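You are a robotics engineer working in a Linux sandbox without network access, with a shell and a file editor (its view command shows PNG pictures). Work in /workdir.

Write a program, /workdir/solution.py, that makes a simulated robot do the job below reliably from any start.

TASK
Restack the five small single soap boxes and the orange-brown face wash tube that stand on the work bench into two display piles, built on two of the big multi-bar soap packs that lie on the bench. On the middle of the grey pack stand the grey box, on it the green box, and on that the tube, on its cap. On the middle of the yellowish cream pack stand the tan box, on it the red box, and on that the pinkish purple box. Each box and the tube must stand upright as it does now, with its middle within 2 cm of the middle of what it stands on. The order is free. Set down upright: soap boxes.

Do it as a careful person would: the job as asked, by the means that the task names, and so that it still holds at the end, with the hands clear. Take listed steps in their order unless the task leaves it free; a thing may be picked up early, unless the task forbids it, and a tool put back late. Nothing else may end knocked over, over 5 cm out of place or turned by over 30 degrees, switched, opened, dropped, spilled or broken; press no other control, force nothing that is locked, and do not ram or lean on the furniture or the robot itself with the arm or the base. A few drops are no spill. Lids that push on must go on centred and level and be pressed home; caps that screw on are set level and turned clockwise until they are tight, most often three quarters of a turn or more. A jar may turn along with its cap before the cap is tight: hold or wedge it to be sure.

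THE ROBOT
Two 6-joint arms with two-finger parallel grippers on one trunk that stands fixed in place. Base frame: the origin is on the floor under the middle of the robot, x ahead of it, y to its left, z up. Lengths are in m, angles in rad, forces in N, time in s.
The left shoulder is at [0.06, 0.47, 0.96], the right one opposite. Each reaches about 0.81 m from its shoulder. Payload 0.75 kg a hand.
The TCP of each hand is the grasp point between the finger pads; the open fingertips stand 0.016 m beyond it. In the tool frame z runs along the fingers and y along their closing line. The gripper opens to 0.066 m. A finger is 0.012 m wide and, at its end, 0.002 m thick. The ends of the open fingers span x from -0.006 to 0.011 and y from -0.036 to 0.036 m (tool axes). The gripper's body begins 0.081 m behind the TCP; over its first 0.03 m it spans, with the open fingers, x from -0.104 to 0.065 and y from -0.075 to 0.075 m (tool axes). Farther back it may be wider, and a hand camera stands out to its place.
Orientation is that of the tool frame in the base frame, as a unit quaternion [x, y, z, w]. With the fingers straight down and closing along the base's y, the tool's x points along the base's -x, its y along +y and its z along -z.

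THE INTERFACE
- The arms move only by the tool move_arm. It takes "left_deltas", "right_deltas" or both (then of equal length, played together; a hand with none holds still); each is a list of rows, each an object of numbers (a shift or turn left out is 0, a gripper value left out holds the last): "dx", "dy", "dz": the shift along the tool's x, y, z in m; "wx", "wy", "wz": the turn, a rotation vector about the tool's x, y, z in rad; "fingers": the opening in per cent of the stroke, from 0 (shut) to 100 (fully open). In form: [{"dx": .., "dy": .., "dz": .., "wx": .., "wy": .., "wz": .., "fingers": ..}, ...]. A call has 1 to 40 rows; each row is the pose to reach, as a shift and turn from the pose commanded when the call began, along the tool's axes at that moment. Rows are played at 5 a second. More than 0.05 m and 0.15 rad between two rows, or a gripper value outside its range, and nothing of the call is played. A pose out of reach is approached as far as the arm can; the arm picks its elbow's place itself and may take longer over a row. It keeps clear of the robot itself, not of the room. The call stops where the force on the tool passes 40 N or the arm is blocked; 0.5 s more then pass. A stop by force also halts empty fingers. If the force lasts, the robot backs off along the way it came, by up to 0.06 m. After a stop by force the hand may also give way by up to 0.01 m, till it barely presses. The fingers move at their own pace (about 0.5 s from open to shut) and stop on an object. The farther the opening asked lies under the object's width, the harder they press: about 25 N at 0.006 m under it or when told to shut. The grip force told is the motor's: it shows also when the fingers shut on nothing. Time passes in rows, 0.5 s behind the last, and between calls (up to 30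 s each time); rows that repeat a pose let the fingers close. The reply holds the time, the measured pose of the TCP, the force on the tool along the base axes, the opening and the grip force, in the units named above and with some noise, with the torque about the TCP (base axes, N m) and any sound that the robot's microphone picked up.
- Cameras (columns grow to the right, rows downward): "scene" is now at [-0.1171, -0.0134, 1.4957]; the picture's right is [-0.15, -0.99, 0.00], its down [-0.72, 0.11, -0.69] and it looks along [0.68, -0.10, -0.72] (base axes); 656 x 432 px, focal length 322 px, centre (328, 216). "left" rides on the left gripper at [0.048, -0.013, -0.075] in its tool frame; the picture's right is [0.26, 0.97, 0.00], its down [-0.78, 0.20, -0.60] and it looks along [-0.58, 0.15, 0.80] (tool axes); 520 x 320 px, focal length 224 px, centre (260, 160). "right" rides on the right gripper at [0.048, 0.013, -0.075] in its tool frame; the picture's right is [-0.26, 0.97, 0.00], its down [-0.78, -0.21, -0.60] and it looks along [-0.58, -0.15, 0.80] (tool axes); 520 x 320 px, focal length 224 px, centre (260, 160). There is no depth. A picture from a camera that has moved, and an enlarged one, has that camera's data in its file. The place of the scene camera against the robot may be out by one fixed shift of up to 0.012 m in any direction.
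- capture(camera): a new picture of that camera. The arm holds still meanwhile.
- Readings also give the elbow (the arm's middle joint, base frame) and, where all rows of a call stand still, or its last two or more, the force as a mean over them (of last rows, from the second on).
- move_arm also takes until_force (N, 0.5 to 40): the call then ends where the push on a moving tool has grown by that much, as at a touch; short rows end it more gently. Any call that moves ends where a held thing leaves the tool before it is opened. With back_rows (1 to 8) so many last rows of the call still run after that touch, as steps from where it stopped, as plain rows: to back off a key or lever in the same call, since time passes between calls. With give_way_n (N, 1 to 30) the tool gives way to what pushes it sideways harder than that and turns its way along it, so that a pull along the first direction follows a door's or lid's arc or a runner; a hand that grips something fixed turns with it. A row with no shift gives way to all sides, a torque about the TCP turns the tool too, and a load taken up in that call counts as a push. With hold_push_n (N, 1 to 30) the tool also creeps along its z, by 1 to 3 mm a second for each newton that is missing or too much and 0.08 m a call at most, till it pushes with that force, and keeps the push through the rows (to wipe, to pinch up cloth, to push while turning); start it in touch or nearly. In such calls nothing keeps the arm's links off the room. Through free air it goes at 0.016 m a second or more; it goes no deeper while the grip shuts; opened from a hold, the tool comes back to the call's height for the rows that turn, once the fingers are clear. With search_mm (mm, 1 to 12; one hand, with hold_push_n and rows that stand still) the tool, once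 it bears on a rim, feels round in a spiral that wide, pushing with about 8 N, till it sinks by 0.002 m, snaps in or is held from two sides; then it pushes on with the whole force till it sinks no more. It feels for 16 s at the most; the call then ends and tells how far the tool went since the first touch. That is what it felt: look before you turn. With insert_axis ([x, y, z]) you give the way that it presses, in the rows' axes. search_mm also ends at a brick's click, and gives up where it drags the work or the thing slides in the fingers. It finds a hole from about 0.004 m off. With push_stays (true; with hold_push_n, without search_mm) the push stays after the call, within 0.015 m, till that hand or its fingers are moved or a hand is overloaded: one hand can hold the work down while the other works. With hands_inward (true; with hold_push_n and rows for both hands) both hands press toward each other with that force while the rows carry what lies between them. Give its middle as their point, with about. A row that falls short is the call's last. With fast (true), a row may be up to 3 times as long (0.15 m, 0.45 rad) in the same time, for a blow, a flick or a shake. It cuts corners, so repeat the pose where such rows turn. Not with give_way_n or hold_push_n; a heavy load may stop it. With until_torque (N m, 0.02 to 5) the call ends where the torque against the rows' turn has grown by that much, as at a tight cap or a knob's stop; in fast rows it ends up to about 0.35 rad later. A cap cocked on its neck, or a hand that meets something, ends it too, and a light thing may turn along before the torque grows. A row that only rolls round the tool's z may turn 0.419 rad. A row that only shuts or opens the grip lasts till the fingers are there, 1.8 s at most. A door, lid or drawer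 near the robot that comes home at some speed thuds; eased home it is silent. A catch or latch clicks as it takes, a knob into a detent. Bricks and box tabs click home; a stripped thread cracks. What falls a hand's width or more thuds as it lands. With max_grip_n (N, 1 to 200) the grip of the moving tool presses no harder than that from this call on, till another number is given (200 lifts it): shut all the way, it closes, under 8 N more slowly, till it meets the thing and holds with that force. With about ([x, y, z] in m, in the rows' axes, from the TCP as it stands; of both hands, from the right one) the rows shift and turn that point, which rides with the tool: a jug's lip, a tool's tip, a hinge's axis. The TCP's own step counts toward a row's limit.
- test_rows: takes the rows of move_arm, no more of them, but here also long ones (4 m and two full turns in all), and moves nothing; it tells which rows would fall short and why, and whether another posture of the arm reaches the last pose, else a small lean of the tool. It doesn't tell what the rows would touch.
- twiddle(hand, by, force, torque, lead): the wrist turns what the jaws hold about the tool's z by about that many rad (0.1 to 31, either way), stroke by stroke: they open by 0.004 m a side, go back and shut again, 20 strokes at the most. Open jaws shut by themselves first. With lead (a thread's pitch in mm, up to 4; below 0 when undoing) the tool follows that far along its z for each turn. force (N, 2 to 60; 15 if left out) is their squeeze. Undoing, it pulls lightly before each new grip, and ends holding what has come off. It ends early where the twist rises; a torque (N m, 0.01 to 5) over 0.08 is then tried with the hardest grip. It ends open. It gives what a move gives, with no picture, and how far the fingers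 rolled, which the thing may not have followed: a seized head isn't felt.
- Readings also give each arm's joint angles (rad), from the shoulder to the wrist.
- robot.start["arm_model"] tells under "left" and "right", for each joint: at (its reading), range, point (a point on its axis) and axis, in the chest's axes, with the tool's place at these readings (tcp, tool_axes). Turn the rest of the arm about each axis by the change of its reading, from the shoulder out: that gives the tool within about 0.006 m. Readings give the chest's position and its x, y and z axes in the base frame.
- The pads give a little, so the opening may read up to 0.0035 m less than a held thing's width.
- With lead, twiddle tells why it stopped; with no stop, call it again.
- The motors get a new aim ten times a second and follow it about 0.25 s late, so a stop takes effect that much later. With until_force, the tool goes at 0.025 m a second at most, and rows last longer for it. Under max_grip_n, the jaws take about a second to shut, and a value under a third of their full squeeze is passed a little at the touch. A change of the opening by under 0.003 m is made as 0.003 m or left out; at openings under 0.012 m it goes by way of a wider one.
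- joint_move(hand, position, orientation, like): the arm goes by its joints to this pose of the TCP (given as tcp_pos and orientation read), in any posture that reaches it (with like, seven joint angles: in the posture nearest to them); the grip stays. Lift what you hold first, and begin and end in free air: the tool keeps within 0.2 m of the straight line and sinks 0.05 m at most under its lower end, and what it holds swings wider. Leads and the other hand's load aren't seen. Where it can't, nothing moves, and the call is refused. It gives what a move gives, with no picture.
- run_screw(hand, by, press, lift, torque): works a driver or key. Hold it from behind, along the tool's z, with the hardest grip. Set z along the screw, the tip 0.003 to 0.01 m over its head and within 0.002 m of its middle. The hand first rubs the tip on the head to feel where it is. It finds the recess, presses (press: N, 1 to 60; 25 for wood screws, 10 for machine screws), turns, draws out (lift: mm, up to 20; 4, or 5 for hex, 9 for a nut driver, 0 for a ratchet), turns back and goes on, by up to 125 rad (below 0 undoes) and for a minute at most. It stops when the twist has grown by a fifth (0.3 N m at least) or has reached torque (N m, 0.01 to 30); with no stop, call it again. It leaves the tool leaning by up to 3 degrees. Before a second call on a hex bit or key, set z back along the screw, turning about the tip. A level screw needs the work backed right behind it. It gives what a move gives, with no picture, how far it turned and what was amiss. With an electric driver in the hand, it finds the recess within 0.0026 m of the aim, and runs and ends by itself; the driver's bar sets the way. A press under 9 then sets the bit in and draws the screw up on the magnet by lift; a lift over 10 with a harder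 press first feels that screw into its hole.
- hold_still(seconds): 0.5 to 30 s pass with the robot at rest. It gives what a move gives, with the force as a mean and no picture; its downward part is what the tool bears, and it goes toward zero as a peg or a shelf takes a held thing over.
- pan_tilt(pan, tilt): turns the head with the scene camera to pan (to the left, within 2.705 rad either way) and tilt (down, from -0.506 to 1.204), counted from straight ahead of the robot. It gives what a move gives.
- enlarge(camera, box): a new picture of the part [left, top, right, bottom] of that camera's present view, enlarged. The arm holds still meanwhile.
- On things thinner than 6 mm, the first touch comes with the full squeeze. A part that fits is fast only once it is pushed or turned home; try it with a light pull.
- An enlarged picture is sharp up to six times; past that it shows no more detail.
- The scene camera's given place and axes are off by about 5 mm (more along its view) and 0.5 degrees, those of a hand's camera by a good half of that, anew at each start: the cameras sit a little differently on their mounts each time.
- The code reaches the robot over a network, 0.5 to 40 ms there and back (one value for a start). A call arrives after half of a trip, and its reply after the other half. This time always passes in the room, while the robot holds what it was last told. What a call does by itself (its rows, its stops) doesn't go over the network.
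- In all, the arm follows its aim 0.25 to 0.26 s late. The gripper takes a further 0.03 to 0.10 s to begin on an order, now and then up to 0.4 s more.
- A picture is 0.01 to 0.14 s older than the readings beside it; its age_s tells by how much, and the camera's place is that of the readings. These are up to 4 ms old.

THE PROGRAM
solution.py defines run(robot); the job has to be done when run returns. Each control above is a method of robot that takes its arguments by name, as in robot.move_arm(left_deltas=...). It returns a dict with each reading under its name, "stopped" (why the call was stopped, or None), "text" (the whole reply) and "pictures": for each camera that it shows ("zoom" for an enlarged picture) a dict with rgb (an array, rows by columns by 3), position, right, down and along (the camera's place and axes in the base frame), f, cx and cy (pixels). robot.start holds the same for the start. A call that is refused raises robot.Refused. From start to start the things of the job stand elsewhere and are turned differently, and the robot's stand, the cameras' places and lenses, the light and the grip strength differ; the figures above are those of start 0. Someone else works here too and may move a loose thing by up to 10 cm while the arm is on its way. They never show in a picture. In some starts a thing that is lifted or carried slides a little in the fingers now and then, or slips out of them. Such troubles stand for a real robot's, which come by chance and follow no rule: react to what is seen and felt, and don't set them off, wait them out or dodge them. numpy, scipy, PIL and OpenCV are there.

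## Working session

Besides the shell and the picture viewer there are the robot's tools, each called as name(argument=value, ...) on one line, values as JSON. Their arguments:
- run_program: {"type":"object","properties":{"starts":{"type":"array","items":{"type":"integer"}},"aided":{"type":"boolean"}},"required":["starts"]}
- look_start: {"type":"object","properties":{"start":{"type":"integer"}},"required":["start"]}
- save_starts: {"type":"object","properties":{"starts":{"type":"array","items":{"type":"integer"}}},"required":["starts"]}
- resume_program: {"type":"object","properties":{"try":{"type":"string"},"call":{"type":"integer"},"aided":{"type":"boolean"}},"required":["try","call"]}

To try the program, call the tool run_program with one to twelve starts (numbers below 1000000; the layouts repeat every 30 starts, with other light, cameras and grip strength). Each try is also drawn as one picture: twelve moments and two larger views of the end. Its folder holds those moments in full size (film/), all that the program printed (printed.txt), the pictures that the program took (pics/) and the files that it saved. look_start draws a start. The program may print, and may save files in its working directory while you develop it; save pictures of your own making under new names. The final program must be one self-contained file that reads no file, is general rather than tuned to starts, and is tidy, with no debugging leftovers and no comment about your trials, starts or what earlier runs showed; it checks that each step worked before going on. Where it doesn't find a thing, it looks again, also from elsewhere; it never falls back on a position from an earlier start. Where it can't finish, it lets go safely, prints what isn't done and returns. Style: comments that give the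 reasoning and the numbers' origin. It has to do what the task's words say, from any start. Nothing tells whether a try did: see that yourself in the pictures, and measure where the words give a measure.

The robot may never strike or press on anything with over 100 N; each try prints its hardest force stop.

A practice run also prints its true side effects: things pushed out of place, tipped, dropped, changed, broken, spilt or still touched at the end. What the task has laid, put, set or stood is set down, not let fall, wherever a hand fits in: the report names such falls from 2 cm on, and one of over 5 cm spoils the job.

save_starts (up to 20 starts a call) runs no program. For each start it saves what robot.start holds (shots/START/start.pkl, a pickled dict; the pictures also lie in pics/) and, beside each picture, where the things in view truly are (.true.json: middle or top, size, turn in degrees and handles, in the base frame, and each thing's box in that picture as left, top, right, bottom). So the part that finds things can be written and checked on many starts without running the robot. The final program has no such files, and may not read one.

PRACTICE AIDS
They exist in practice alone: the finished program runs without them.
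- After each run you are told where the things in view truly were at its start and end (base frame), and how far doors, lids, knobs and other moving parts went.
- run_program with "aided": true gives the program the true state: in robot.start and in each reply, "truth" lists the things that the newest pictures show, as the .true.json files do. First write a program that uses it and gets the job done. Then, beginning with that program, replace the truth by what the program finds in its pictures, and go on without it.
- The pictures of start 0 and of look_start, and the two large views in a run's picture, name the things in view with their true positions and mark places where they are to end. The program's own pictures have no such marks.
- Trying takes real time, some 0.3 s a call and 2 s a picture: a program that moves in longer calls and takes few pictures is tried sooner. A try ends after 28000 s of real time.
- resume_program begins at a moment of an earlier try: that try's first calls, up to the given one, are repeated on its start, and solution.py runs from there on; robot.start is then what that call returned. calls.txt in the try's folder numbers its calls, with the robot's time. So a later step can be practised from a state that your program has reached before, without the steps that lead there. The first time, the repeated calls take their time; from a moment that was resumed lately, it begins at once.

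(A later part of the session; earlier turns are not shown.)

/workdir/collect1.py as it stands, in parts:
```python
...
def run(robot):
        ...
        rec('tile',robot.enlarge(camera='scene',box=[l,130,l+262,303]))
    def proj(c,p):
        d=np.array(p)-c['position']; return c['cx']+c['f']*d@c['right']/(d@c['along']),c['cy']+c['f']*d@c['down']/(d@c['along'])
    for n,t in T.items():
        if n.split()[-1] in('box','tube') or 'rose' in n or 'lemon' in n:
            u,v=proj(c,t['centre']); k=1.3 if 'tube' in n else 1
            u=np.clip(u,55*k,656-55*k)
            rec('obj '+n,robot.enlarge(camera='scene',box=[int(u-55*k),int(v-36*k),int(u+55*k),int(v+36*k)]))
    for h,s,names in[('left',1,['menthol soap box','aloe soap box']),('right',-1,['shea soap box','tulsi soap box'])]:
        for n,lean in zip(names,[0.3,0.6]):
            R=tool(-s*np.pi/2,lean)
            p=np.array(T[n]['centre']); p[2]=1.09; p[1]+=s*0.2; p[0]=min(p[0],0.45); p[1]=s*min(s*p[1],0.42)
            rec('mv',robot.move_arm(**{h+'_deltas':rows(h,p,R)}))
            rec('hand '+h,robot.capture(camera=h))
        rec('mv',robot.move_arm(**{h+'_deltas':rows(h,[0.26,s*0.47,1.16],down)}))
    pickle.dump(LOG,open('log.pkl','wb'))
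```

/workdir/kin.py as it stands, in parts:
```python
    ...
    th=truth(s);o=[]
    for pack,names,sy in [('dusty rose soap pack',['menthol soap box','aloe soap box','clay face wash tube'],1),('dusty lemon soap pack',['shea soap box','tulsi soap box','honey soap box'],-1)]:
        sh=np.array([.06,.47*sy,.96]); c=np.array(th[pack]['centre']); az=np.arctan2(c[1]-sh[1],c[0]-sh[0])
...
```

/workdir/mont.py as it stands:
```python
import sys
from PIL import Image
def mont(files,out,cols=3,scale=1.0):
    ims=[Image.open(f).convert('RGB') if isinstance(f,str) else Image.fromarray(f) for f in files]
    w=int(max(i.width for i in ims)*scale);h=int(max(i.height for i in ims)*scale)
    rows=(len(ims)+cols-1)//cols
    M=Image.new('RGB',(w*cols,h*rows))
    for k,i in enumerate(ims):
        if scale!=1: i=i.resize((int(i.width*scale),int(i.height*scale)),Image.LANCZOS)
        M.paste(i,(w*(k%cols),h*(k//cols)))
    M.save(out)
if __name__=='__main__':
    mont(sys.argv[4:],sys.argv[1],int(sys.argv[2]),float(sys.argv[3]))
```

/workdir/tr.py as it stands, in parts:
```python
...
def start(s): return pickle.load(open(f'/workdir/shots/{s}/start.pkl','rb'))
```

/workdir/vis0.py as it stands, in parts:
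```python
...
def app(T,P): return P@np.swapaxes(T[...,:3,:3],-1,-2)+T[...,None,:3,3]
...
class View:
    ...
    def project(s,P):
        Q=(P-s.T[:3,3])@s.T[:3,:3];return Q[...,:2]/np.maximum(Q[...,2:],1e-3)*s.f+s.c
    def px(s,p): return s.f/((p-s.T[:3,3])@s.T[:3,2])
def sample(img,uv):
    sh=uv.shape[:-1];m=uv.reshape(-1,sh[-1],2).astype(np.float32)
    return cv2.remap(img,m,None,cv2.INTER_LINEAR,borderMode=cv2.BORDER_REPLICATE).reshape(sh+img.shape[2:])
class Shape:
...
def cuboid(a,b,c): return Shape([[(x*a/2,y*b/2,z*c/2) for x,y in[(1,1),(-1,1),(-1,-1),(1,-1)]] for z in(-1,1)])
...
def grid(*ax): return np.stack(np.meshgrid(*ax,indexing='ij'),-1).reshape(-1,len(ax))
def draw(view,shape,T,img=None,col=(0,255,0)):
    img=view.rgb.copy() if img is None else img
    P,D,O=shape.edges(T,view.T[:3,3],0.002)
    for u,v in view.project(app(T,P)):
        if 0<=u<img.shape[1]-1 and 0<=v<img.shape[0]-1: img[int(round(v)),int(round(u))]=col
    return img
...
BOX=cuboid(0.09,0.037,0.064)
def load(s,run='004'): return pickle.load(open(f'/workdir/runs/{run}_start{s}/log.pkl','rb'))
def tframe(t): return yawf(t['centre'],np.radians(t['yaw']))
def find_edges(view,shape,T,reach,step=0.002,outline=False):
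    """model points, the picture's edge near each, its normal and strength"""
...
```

View /workdir/pics/a.png

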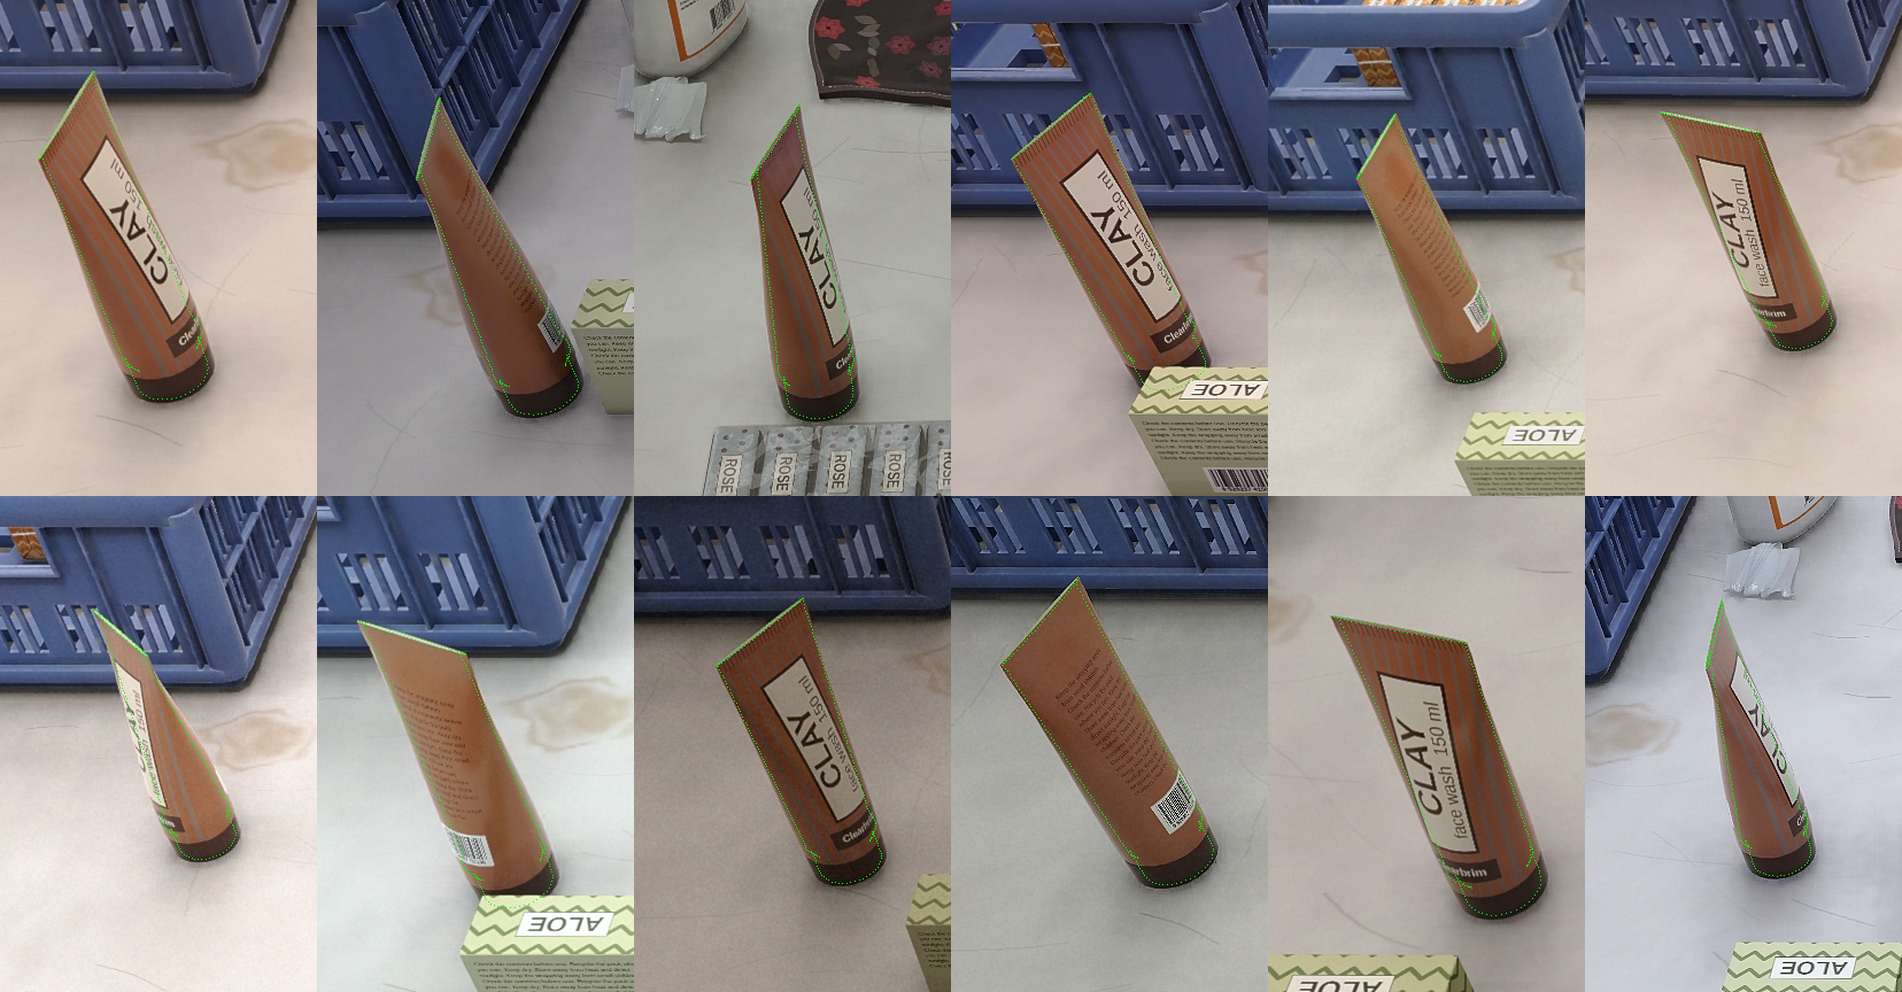

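```bash
cd /workdir; cat > t3.py <<'E'
from vis0 import *
from mont import mont
CAM=pickle.load(open('cam2.pkl','rb'));ims=[];obs={'tube':[],'rose':[],'lemon':[]}
for s in range(12):
    L=load(s);TR={t['name']:t for t in L[2][1]['truth']}
    for tag,r,st in L:
        for k in obs:
            if tag.startswith('obj') and k in tag:
                v=View(r['pictures']['zoom']);v.T=CAM[s];obs[k].append((v,tframe(TR[tag[4:]])))
Z=np.array([0,.021,.023,.05,.08,.11,.14,.16,.17]);a=np.arange(32)*np.pi/16
def tube(x): return Shape([np.c_[A*np.cos(a),B*np.sin(a),0*a+z-.085] for z,A,B in zip(Z,x[:9],x[9:])])
x=np.array([.0205,.0205,.022,.0235,.0255,.0277,.03,.0314,.032, .0205,.0205,.022,.020,.016,.012,.006,.002,.001])
for reach in (0.003,0.002,0.0015):
    S=tube(x);M=[find_edges(v,S,T,reach,0.003,True) for v,T in obs['tube']]
    def res(y):
        o=[]
        for (v,T),(P,uv,n,w) in zip(obs['tube'],M):
            z=P[:,2]+.085;Q=P*np.c_[np.interp(z,Z,y[:9]/x[:9]),np.interp(z,Z,y[9:]/x[9:]),0*z+1]
            o.append(w*((v.project(app(T,Q))-uv)*n).sum(1))
        return np.r_[np.concatenate(o),(y-x)/0.001,(y[:2]-y[9:11])/1e-5,(y[0]-y[1])/1e-5]
    q=least_squares(res,x,x_scale=0.001,loss='soft_l1',f_scale=0.5);x=q.x;print(np.round(x*1e3,1).reshape(2,9),np.median(np.abs(q.fun)))
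for k,D in(('rose',[.072,.132,.059]),('lemon',[.081,.138,.056])):
    D=np.array(D);D0=D.copy()
    for reach in(0.003,0.002,0.0015):
        S=cuboid(*D);dz=np.r_[0,0,0,0,0,0];M=[find_edges(v,S,T,reach,0.003,True) for v,T in obs[k]]
        def res(y): return np.concatenate([w*((v.project(app(T,P*y/D))-uv)*n).sum(1) for (v,T),(P,uv,n,w) in zip(obs[k],M)])
        q=least_squares(res,D,x_scale=0.001,loss='soft_l1',f_scale=0.5);D=q.x
    print(k,D,np.median(np.abs(q.fun)))
    ims+=[draw(v,cuboid(*D),T)[50:-50,130:-130] for v,T in obs[k][5:9]]
mont(ims,'pics/a.png',4)
# colour statistics per face class, relative to the bench
import collections
ST=collections.defaultdict(list)
for s in range(12):
    L=load(s);TR={t['name']:t for t in L[2][1]['truth']}
    v=View([r for t,r,_ in L if t=='tile'][1]['pictures']['zoom']);v.T=CAM[s]
    G=grid(np.linspace(.38,.6,20),np.linspace(-.3,.3,40),[.85]);white=np.median(sample(v.log,v.project(G)[None])[0],0)
    print(s,np.exp(white).round()-12,end=' ')
    for tag,r,st in L:
        if tag.startswith('obj'):
            v=View(r['pictures']['zoom']);v.T=CAM[s];t=TR[tag[4:]];T=tframe(t);D=np.array(t['size'])
            img=cv2.GaussianBlur(v.log,(0,0),0.003*v.px(T[:3,3]))-white
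            if 'tube' in tag: F={'all':grid([0],[0],np.linspace(-.04,.07,20))}
            else:
                g=np.linspace(-.4,.4,9);F={'top':grid(g,g,[.5])*D}
                e=(v.T[:3,3]-T[:3,3])@T[:3,:3]
                F['side']=grid(g,[.5*np.sign(e[1])],g)*D if abs(e[1])>abs(e[0]) else grid([.5*np.sign(e[0])],g,g)*D
            for f,P in F.items():
                c=np.median(sample(img,v.project(app(T,P))[None])[0],0);ST[tag[4:15]+' '+f].append([c.mean(),c[0]-c[1],(c[0]+c[1])/2-c[2]])
print()
for k,v in sorted(ST.items()):
    v=np.array(v);print(k.ljust(18),' '.join('%5.2f[%5.2f,%5.2f]'%(np.median(c),c.min(),c.max()) for c in v.T))
E
time python3 t3.py
```

```text
[[21.1 21.5 22.2 23.3 25.7 28.4 29.6 32.  32.2]
 [21.1 21.5 22.6 20.6 16.8 11.1  6.7  2.7  1. ]] 0.5289927691882629
[[21.1 21.4 21.6 23.5 25.8 28.6 29.6 32.  32.2]
 [21.1 21.4 22.6 20.8 17.2 10.9  6.9  2.7  1. ]] 0.436752915040374
[[21.1 21.3 21.2 23.7 25.8 28.7 29.5 32.  32.2]
 [21.1 21.3 22.8 20.7 17.2 10.7  7.   2.7  1. ]] 0.43748114853845743
rose [0.06807227 0.12752615 0.05972251] 0.540823932164715
lemon [0.07719225 0.13296793 0.05404236] 0.6373669789329005
0 [204. 188. 177.] 1 [141. 138. 137.] 2 [156. 155. 145.] 3 [181. 167. 162.] 4 [205. 198. 186.] 5 [207. 192. 180.] 6 [236. 225. 218.] 7 [210. 213. 210.] 8 [138. 128. 117.] 9 [159. 159. 150.] 10 [162. 154. 145.] 11 [172. 172. 177.] 
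aloe soap b side   -0.44[-0.53,-0.28] -0.02[-0.03, 0.01]  0.17[ 0.13, 0.22]
aloe soap b top     0.01[-0.04, 0.07] -0.04[-0.04,-0.03]  0.15[ 0.12, 0.16]
clay face w all    -0.62[-0.71,-0.45]  0.31[ 0.13, 0.41]  0.33[ 0.17, 0.47]
dusty lemon side   -0.55[-0.67,-0.38]  0.03[ 0.01, 0.08]  0.16[ 0.11, 0.23]
dusty lemon top    -0.12[-0.19,-0.06]  0.01[-0.00, 0.03]  0.07[ 0.01, 0.09]
dusty rose  side   -0.54[-0.80,-0.30]  0.01[-0.02, 0.04]  0.01[-0.03, 0.07]
dusty rose  top    -0.13[-0.16,-0.04] -0.01[-0.02, 0.05] -0.03[-0.05, 0.02]
honey soap  side   -0.64[-0.72,-0.57]  0.22[ 0.20, 0.25] -0.03[-0.08,-0.00]
honey soap  top    -0.08[-0.14,-0.05]  0.17[ 0.13, 0.20] -0.06[-0.08,-0.05]
menthol soa side   -0.63[-0.67,-0.50] -0.01[-0.03, 0.01] -0.02[-0.06, 0.01]
menthol soa top     0.04[-0.04, 0.10] -0.03[-0.04,-0.02] -0.04[-0.05,-0.03]
shea soap b side   -0.51[-0.59,-0.44]  0.10[ 0.07, 0.14]  0.23[ 0.20, 0.27]
shea soap b top    -0.09[-0.17,-0.03]  0.14[ 0.09, 0.16]  0.20[ 0.16, 0.26]
tulsi soap  side   -0.76[-0.92,-0.72]  0.38[ 0.34, 0.42]  0.27[ 0.25, 0.31]
tulsi soap  top    -0.20[-0.26,-0.13]  0.29[ 0.25, 0.33]  0.23[ 0.21, 0.29]
real	0m4.533s
user	0m4.587s
sys	0m0.426s
```

View /workdir/pics/a.png

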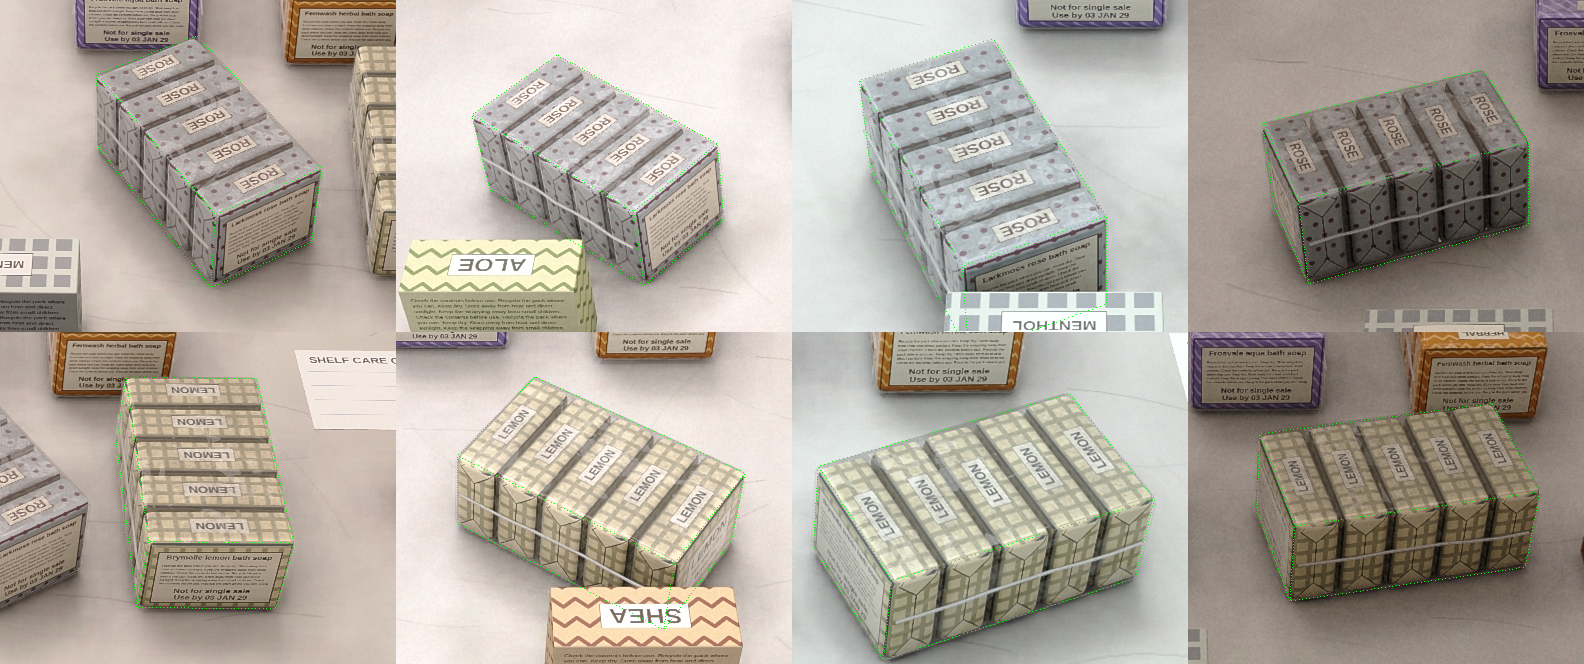

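```bash
cd /workdir; cat > t4.py <<'E'
from vis0 import *
from mont import mont
ims=[]
for s in [0,6,8]:
    L=load(s);TR={t['name']:t for t in L[2][1]['truth']}
    for tag,r,st in L:
        if tag.startswith('hand'):
            v=View(r['pictures'][tag[5:]]);img=v.rgb.copy()
            for n,t in TR.items():
                if 'size' in t and 'tube' not in n: draw(v,cuboid(*np.maximum(t['size'],.001)),tframe(t),img)
            ims.append(img)
mont(ims,'pics/a.png',4,0.95)
E
time python3 t4.py
```

```text
real	0m2.395s
user	0m2.443s
sys	0m0.143s
```

View /workdir/pics/a.png

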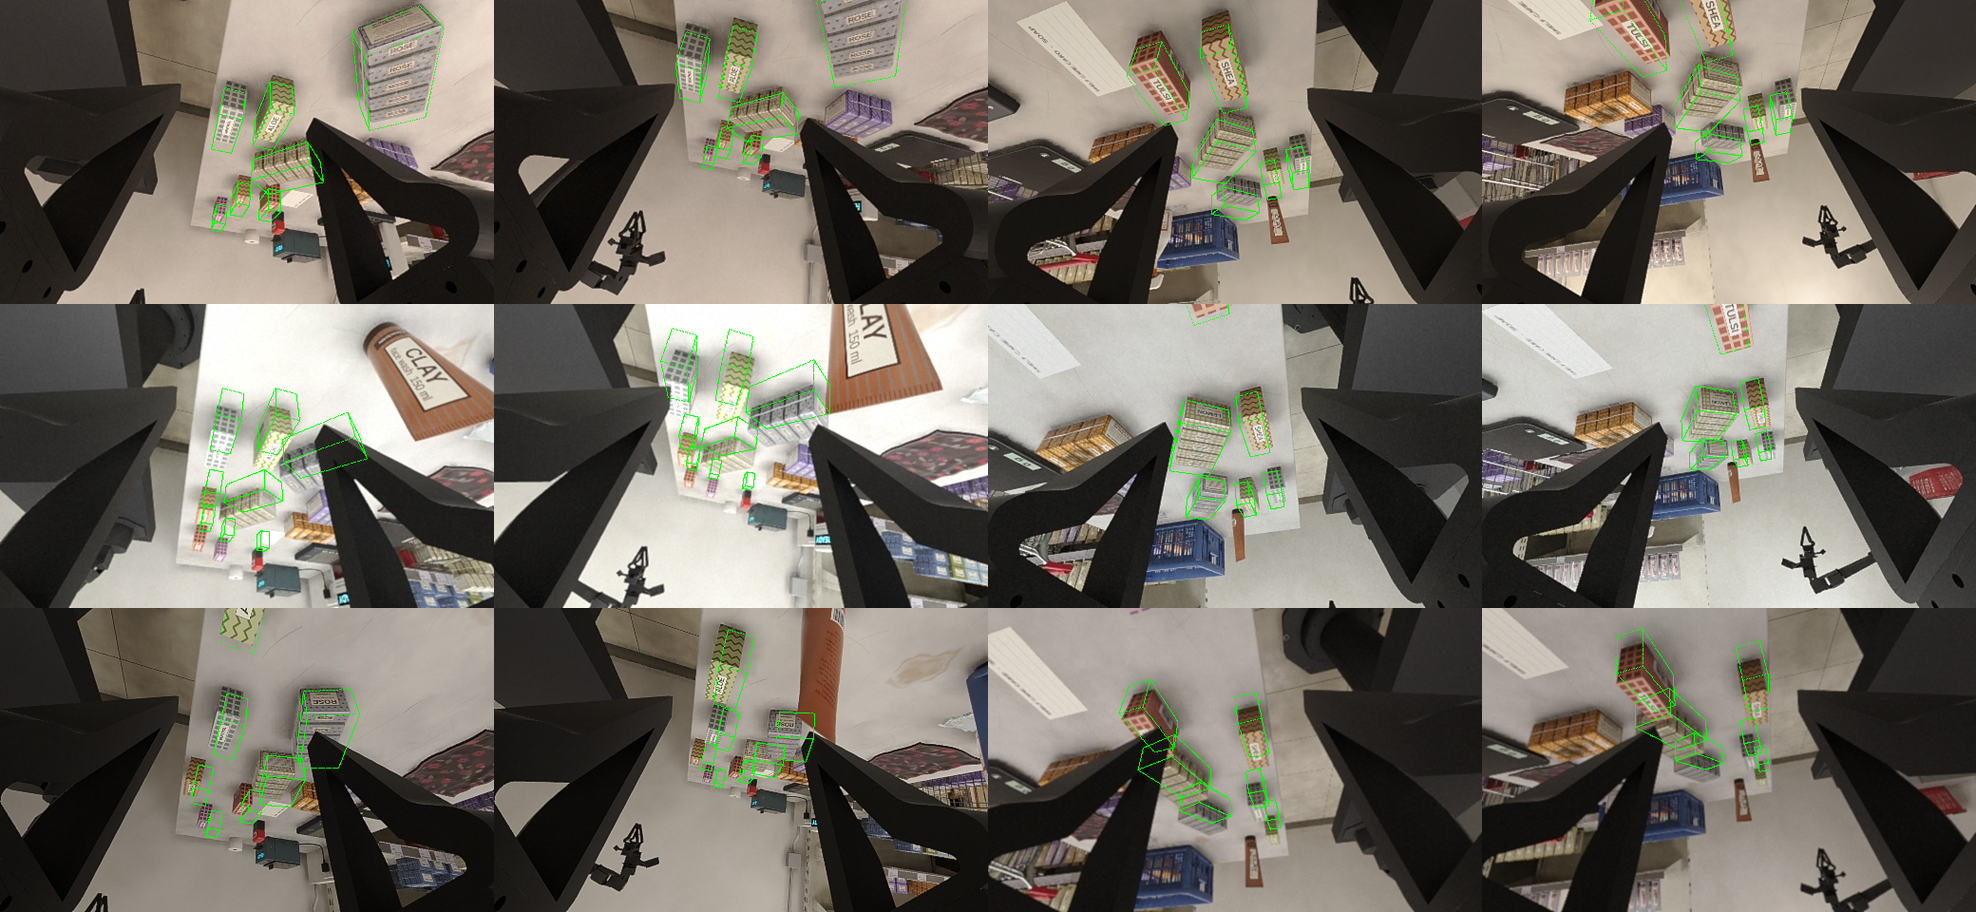

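```bash
mkdir -p /workdir/src; cd /workdir; cat > src/10_geometry.py <<'E'
import cv2
import numpy as np
from scipy.optimize import least_squares
from scipy.spatial.transform import Rotation

# ---------------------------------------------------------------- geometry

UP = np.array([0.0, 0.0, 1.0])
BENCH_Z = 0.85                          # height of the bench top
BENCH_X, BENCH_Y = (0.20, 0.76), (-0.70, 0.70)   # where the arms can reach it


def turn(vector):
    """Rotation matrix (or a stack of them) of a rotation vector."""
    return Rotation.from_rotvec(vector).as_matrix()


def turn_vector(matrix):
    return Rotation.from_matrix(matrix).as_rotvec()


def frame(position, axes=np.eye(3)):
    pose = np.eye(4)
    pose[:3, :3], pose[:3, 3] = axes, position
    return pose


def apply(pose, points):
    """Points carried by a pose, or by each pose of a stack."""
    return points @ np.swapaxes(pose[..., :3, :3], -1, -2) + pose[..., None, :3, 3]


def nudge(pose, step, about=None):
    """The pose shifted by step[:3] and turned by step[3:], both in base axes."""
    step = np.asarray(step, float)
    about = pose[:3, 3] if about is None else about
    spin = turn(step[..., 3:])
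    out = np.broadcast_to(pose, step.shape[:-1] + (4, 4)).copy()
    out[..., :3, :3] = spin @ pose[:3, :3]
    out[..., :3, 3] = about + spin @ (pose[:3, 3] - about) + step[..., :3]
    return out


def shifted(pose, shift):
    return frame(pose[:3, 3] + shift, pose[:3, :3])


def difference(start, end):
    """The step that nudges start onto end."""
    return np.r_[end[:3, 3] - start[:3, 3], turn_vector(end[:3, :3] @ start[:3, :3].T)]


def unit(vectors):
    return vectors / np.maximum(np.linalg.norm(vectors, axis=-1, keepdims=True), 1e-12)


def grid(*axes):
    return np.stack(np.meshgrid(*axes, indexing="ij"), -1).reshape(-1, len(axes))


def span(reach, step):
    """Values from -reach to reach, a step apart."""
    count = int(round(reach / step))
    return np.arange(-count, count + 1) * step


class Shape:
    """A solid lofted through level rings of corners, with its middle at the origin."""

    def __init__(self, rings):
        rings = np.asarray(rings, float)
        levels, n = rings.shape[:2]
        self.corners = rings.reshape(-1, 3)
        self.half = np.abs(self.corners).max(0)
        faces = [[i * n + j, i * n + (j + 1) % n, (i + 1) * n + (j + 1) % n, (i + 1) * n + j]
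                 for i in range(levels - 1) for j in range(n)]
        faces += [list(range(n))[::-1], list(range((levels - 1) * n, levels * n))]
        self.faces = [self.corners[face] for face in faces]
        self.middles = np.array([face.mean(0) for face in self.faces])
        self.normals = unit(np.array([np.cross(face, np.roll(face, -1, 0)).sum(0)
                                      for face in self.faces]))
        beside = {}
        for index, face in enumerate(faces):
            for a, b in zip(face, np.roll(face, -1)):
                beside.setdefault((min(a, b), max(a, b)), []).append(index)
        self.ends, self.beside = np.array(list(beside)), np.array(list(beside.values()))
        self.sharp = np.prod(self.normals[self.beside], axis=1).sum(1) < 0.5

    def edges(self, pose, eye, step):
        """Points along the outline and the creases seen from eye, and their directions."""
        eye = (eye - pose[:3, 3]) @ pose[:3, :3]
        first, second = (((eye - self.middles) * self.normals).sum(1) > 0)[self.beside].T
        points, ways = [], []
        for a, b in self.corners[self.ends[(first != second) | (first & second & self.sharp)]]:
            count = max(1, int(round(np.linalg.norm(b - a) / step)))
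            points.append(a + (np.arange(count)[:, None] + 0.5) / count * (b - a))
            ways.append(np.tile(unit(b - a), (count, 1)))
        return np.concatenate(points), np.concatenate(ways)

    def surface(self, step):
        """Points about a step apart on the four-sided faces, and their normals."""
        points, normals = [], []
        for face, normal in zip(self.faces, self.normals):
            if len(face) == 4:
                counts = [max(1, int(round(np.linalg.norm(face[k] - face[0]) / step))) for k in (1, 3)]
                s, t = grid(*[(np.arange(c) + 0.5) / c for c in counts]).T[..., None]
                points.append((1 - t) * ((1 - s) * face[0] + s * face[1])
                              + t * ((1 - s) * face[3] + s * face[2]))
                normals.append(np.tile(normal, (len(s), 1)))
        return np.concatenate(points), np.concatenate(normals)


def cuboid(*size):
    corners = [(1, 1), (-1, 1), (-1, -1), (1, -1)]
    return Shape(np.array([[(x, y, z) for x, y in corners] for z in (-1, 1)]) * size / 2)


# The tube's elliptic sections as fitted to its outline: height over the foot of the cap,
# half the width along the crimp (its x) and half the thickness across it (its y).
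TUBE_SECTIONS = np.array([(0.0, 0.0212, 0.0212), (0.025, 0.022, 0.022), (0.05, 0.0237, 0.0207),
                          (0.08, 0.0258, 0.017), (0.11, 0.028, 0.0115), (0.14, 0.0302, 0.0062),
                          (0.17, 0.0322, 0.001)])


def tube_shape():
    angles = np.arange(24) * np.pi / 12
    return Shape([np.c_[a * np.cos(angles), b * np.sin(angles), np.full(24, z - 0.085)]
                  for z, a, b in TUBE_SECTIONS])


E
cat > src/20_pictures.py <<'E'
# ---------------------------------------------------------------- pictures

def blur(image, sigma):
    return cv2.GaussianBlur(image, (0, 0), max(sigma, 0.3))


def sample(image, pixels):
    """The image's values at an array of (column, row) places."""
    flat = pixels.reshape(-1, 2).astype(np.float32)
    count = len(flat)
    flat = np.resize(flat, (count // 1024 + 1, 1024, 2))    # remap takes no very long rows
    values = cv2.remap(image, flat, None, cv2.INTER_LINEAR, borderMode=cv2.BORDER_REPLICATE)
    return values.reshape((-1,) + image.shape[2:])[:count].reshape(pixels.shape[:-1] + image.shape[2:])


# Logarithms of red, green and blue to lightness, redness and yellowness.
OPPONENT = np.array([[1 / 3, 1, 0.5], [1 / 3, -1, 0.5], [1 / 3, 0, -1]], np.float32)


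class View:
    """A picture and its camera. Colours are logarithms counted from the bench top's,
    which takes out the light and the camera's brightness and colour cast."""

    def __init__(self, picture, correction=np.eye(4), white=None):
        axes = np.array([picture["right"], picture["down"], picture["along"]]).T
        self.pose = correction @ frame(picture["position"], Rotation.from_matrix(axes).as_matrix())
        self.focal = picture["f"]
        self.centre = np.array([picture["cx"], picture["cy"]]) - 0.5
        self.size = np.array(picture["rgb"].shape[1::-1])
        colour = np.log(picture["rgb"].astype(np.float32) + 12) @ OPPONENT   # 12 tames dark grain
        self.white = self.bench_colour(colour) if white is None else white
        self.colour = colour - self.white
        self.cache = {}

    @property
    def eye(self):
        return self.pose[:3, 3]

    def project(self, points):
        local = (points - self.eye) @ self.pose[:3, :3]
        return local[..., :2] / np.maximum(local[..., 2:], 1e-3) * self.focal + self.centre

    def scale(self, point):
        """Pixels to a metre at that point."""
        return self.focal / max((point - self.eye) @ self.pose[:3, 2], 0.03)

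    def holds(self, pixels):
        return ((pixels > 2) & (pixels < self.size - 3)).all(-1)

    def bench_colour(self, colour):
        """Most of the bench is bare, and lighter than what stands on it or hides it."""
        pixels = self.project(grid(np.arange(0.3, 0.7, 0.01), np.arange(-0.6, 0.6, 0.01), [BENCH_Z]))
        pixels = pixels[self.holds(pixels)]
        values = sample(colour, pixels) if len(pixels) > 50 else colour.reshape(-1, 3)
        return np.median(values[values[:, 0] >= np.median(values[:, 0])], axis=0)

    def blurred(self, sigma):
        key = round(np.log2(max(sigma, 0.5)) * 4)
        if key not in self.cache:
            self.cache[key] = blur(self.colour, 2 ** (key / 4))
        return self.cache[key]

    def clear(self):
        """1 where the picture does not show the robot, which is black in broad patches."""
        if "clear" not in self.cache:
            light, red, yellow = np.moveaxis(self.blurred(1.5), -1, 0)
            black = ((light < -1.0) & (np.hypot(red, yellow) < 0.13)).astype(np.uint8)
            black = cv2.morphologyEx(black, cv2.MORPH_OPEN, np.ones((7, 7), np.uint8))
            self.cache["clear"] = 1 - cv2.dilate(black, np.ones((9, 9), np.uint8)).astype(np.float32)
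        return self.cache["clear"]

    def detail(self, sigma):
        """Lightness at the scale of sigma pixels, less shading, in units of its local contrast."""
        key = ("detail", round(np.log2(max(sigma, 0.7)) * 4))
        if key not in self.cache:
            sigma, clear = 2 ** (key[1] / 4), self.clear()

            def mean(image, width):
                return blur(image * clear, width) / (blur(clear, width) + 1e-3)

            band = mean(self.colour[..., 0], sigma) - mean(self.colour[..., 0], 3 * sigma)
            self.cache[key] = clear * band / np.sqrt(mean(band ** 2, 4 * sigma) + 0.015 ** 2)
        return self.cache[key]

    def features(self, scale):
        """Colour and busyness of print, both over about 3 mm at scale pixels to a metre."""
        if "features" not in self.cache:
            band = (self.blurred(0.0008 * scale) - self.blurred(0.0025 * scale))[..., 0]
            self.cache["features"] = np.dstack([self.blurred(0.003 * scale),
                                                np.sqrt(blur(band ** 2, 0.003 * scale))])
        return self.cache["features"]


def contrast(step):
    """Size of a colour step; hue counts more, as shadows leave it alone."""
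    return np.sqrt(step[..., 0] ** 2 + 3 * (step[..., 1:] ** 2).sum(-1))


E
cat > lib.py <<'E'
import glob,pickle
for _f in sorted(glob.glob('/workdir/src/[0-9]*.py')): exec(compile(open(_f).read(),_f,'exec'))
from mont import mont
def load(s,run='004'): return pickle.load(open(f'/workdir/runs/{run}_start{s}/log.pkl','rb'))
def tframe(t): return frame(t['centre'],turn([0,0,np.radians(t['yaw'])]))
def draw(view,shape,T,img,col=(0,255,0)):
    P,D=shape.edges(T,view.eye,0.002)
    for u,v in view.project(apply(T,P)):
        if 0<=u<img.shape[1]-1 and 0<=v<img.shape[0]-1: img[int(round(v)),int(round(u))]=col
    return img
TRUE={'grey pack':'dusty rose soap pack','cream pack':'dusty lemon soap pack','grey box':'menthol soap box','green box':'aloe soap box','tube':'clay face wash tube','tan box':'shea soap box','red box':'tulsi soap box','purple box':'honey soap box'}
E
cat > t5.py <<'E'
from lib import *
import collections
CAM=pickle.load(open('cam2.pkl','rb'));ST=collections.defaultdict(list)
SH={'grey pack':cuboid(.069,.128,.058),'cream pack':cuboid(.078,.134,.055),'tube':tube_shape()}
for s in range(12):
    L=load(s);TR={t['name']:t for t in L[2][1]['truth']}
    w=View(L[2][1]['pictures']['scene']).white
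    for tag,r,st in L:
        if tag!='tile':continue
        v=View(r['pictures']['zoom'],white=w);v.pose=CAM[s];F=v.features(v.scale(np.array([.47,0,.88])))
        G=grid(np.arange(.38,.6,.02),np.arange(-.5,.5,.02),[.85]);px=v.project(G);ST['bench'].append(sample(F,px[v.holds(px)]))
        for n,tn in TRUE.items():
            T=tframe(TR[tn]);sh=SH.get(n,cuboid(.0895,.0364,.0634));P,N=sh.surface(.008);W=apply(T,P*.93);N=N@T[:3,:3].T
            vis=((unit(v.eye-W)*N).sum(1)>.25)&v.holds(v.project(W));f=sample(F,v.project(W))
            ST[n+' top'].append(f[vis&(N[:,2]>.7)]);ST[n+' side'].append(f[vis&(N[:,2]<.7)])
for k,v in ST.items():
    v=np.concatenate(v)
    if len(v):print(k.ljust(16),'  '.join('%5.2f[%5.2f,%5.2f]'%tuple(np.percentile(c,[50,12,88])) for c in v.T[:3]),np.percentile(v[:,3],[50,12,88]).round(3))
E
python3 t5.py
```

```text
bench            -0.07[-0.58, 0.03]   0.00[-0.01, 0.09]   0.00[-0.01, 0.15] [0.008 0.003 0.112]
grey pack top    -0.20[-0.33,-0.13]  -0.00[-0.01, 0.01]  -0.02[-0.04, 0.01] [0.088 0.059 0.129]
grey pack side   -0.50[-0.84,-0.27]   0.00[-0.01, 0.04]  -0.00[-0.03, 0.08] [0.108 0.062 0.188]
cream pack top   -0.19[-0.34,-0.12]   0.02[ 0.01, 0.03]   0.10[ 0.06, 0.12] [0.091 0.062 0.135]
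cream pack side  -0.48[-0.75,-0.25]   0.04[ 0.02, 0.07]   0.17[ 0.08, 0.24] [0.11  0.066 0.19 ]
grey box top     -0.03[-0.11, 0.04]  -0.03[-0.03,-0.01]  -0.02[-0.03,-0.00] [0.091 0.07  0.134]
grey box side    -0.68[-0.79,-0.57]  -0.01[-0.02, 0.01]  -0.01[-0.04, 0.01] [0.075 0.042 0.129]
green box top    -0.06[-0.18, 0.00]  -0.03[-0.04,-0.01]   0.17[ 0.07, 0.20] [0.097 0.075 0.146]
green box side   -0.51[-0.66,-0.38]  -0.01[-0.02, 0.01]   0.19[ 0.08, 0.27] [0.073 0.039 0.146]
tube side        -0.70[-0.90,-0.33]   0.29[ 0.07, 0.38]   0.33[ 0.11, 0.45] [0.077 0.025 0.167]
tan box top      -0.17[-0.31,-0.06]   0.12[ 0.04, 0.16]   0.23[ 0.08, 0.29] [0.127 0.094 0.182]
tan box side     -0.59[-0.69,-0.50]   0.10[ 0.04, 0.15]   0.25[ 0.09, 0.32] [0.069 0.037 0.127]
red box top      -0.26[-0.37,-0.10]   0.29[ 0.09, 0.34]   0.25[ 0.09, 0.29] [0.153 0.125 0.201]
red box side     -0.79[-0.94,-0.60]   0.37[ 0.14, 0.43]   0.29[ 0.12, 0.33] [0.099 0.044 0.171]
purple box top   -0.16[-0.25,-0.05]   0.17[ 0.06, 0.20]  -0.04[-0.06, 0.00] [0.13  0.106 0.163]
purple box side  -0.65[-0.81,-0.43]   0.23[ 0.14, 0.26]  -0.02[-0.05, 0.02] [0.099 0.044 0.158]
```

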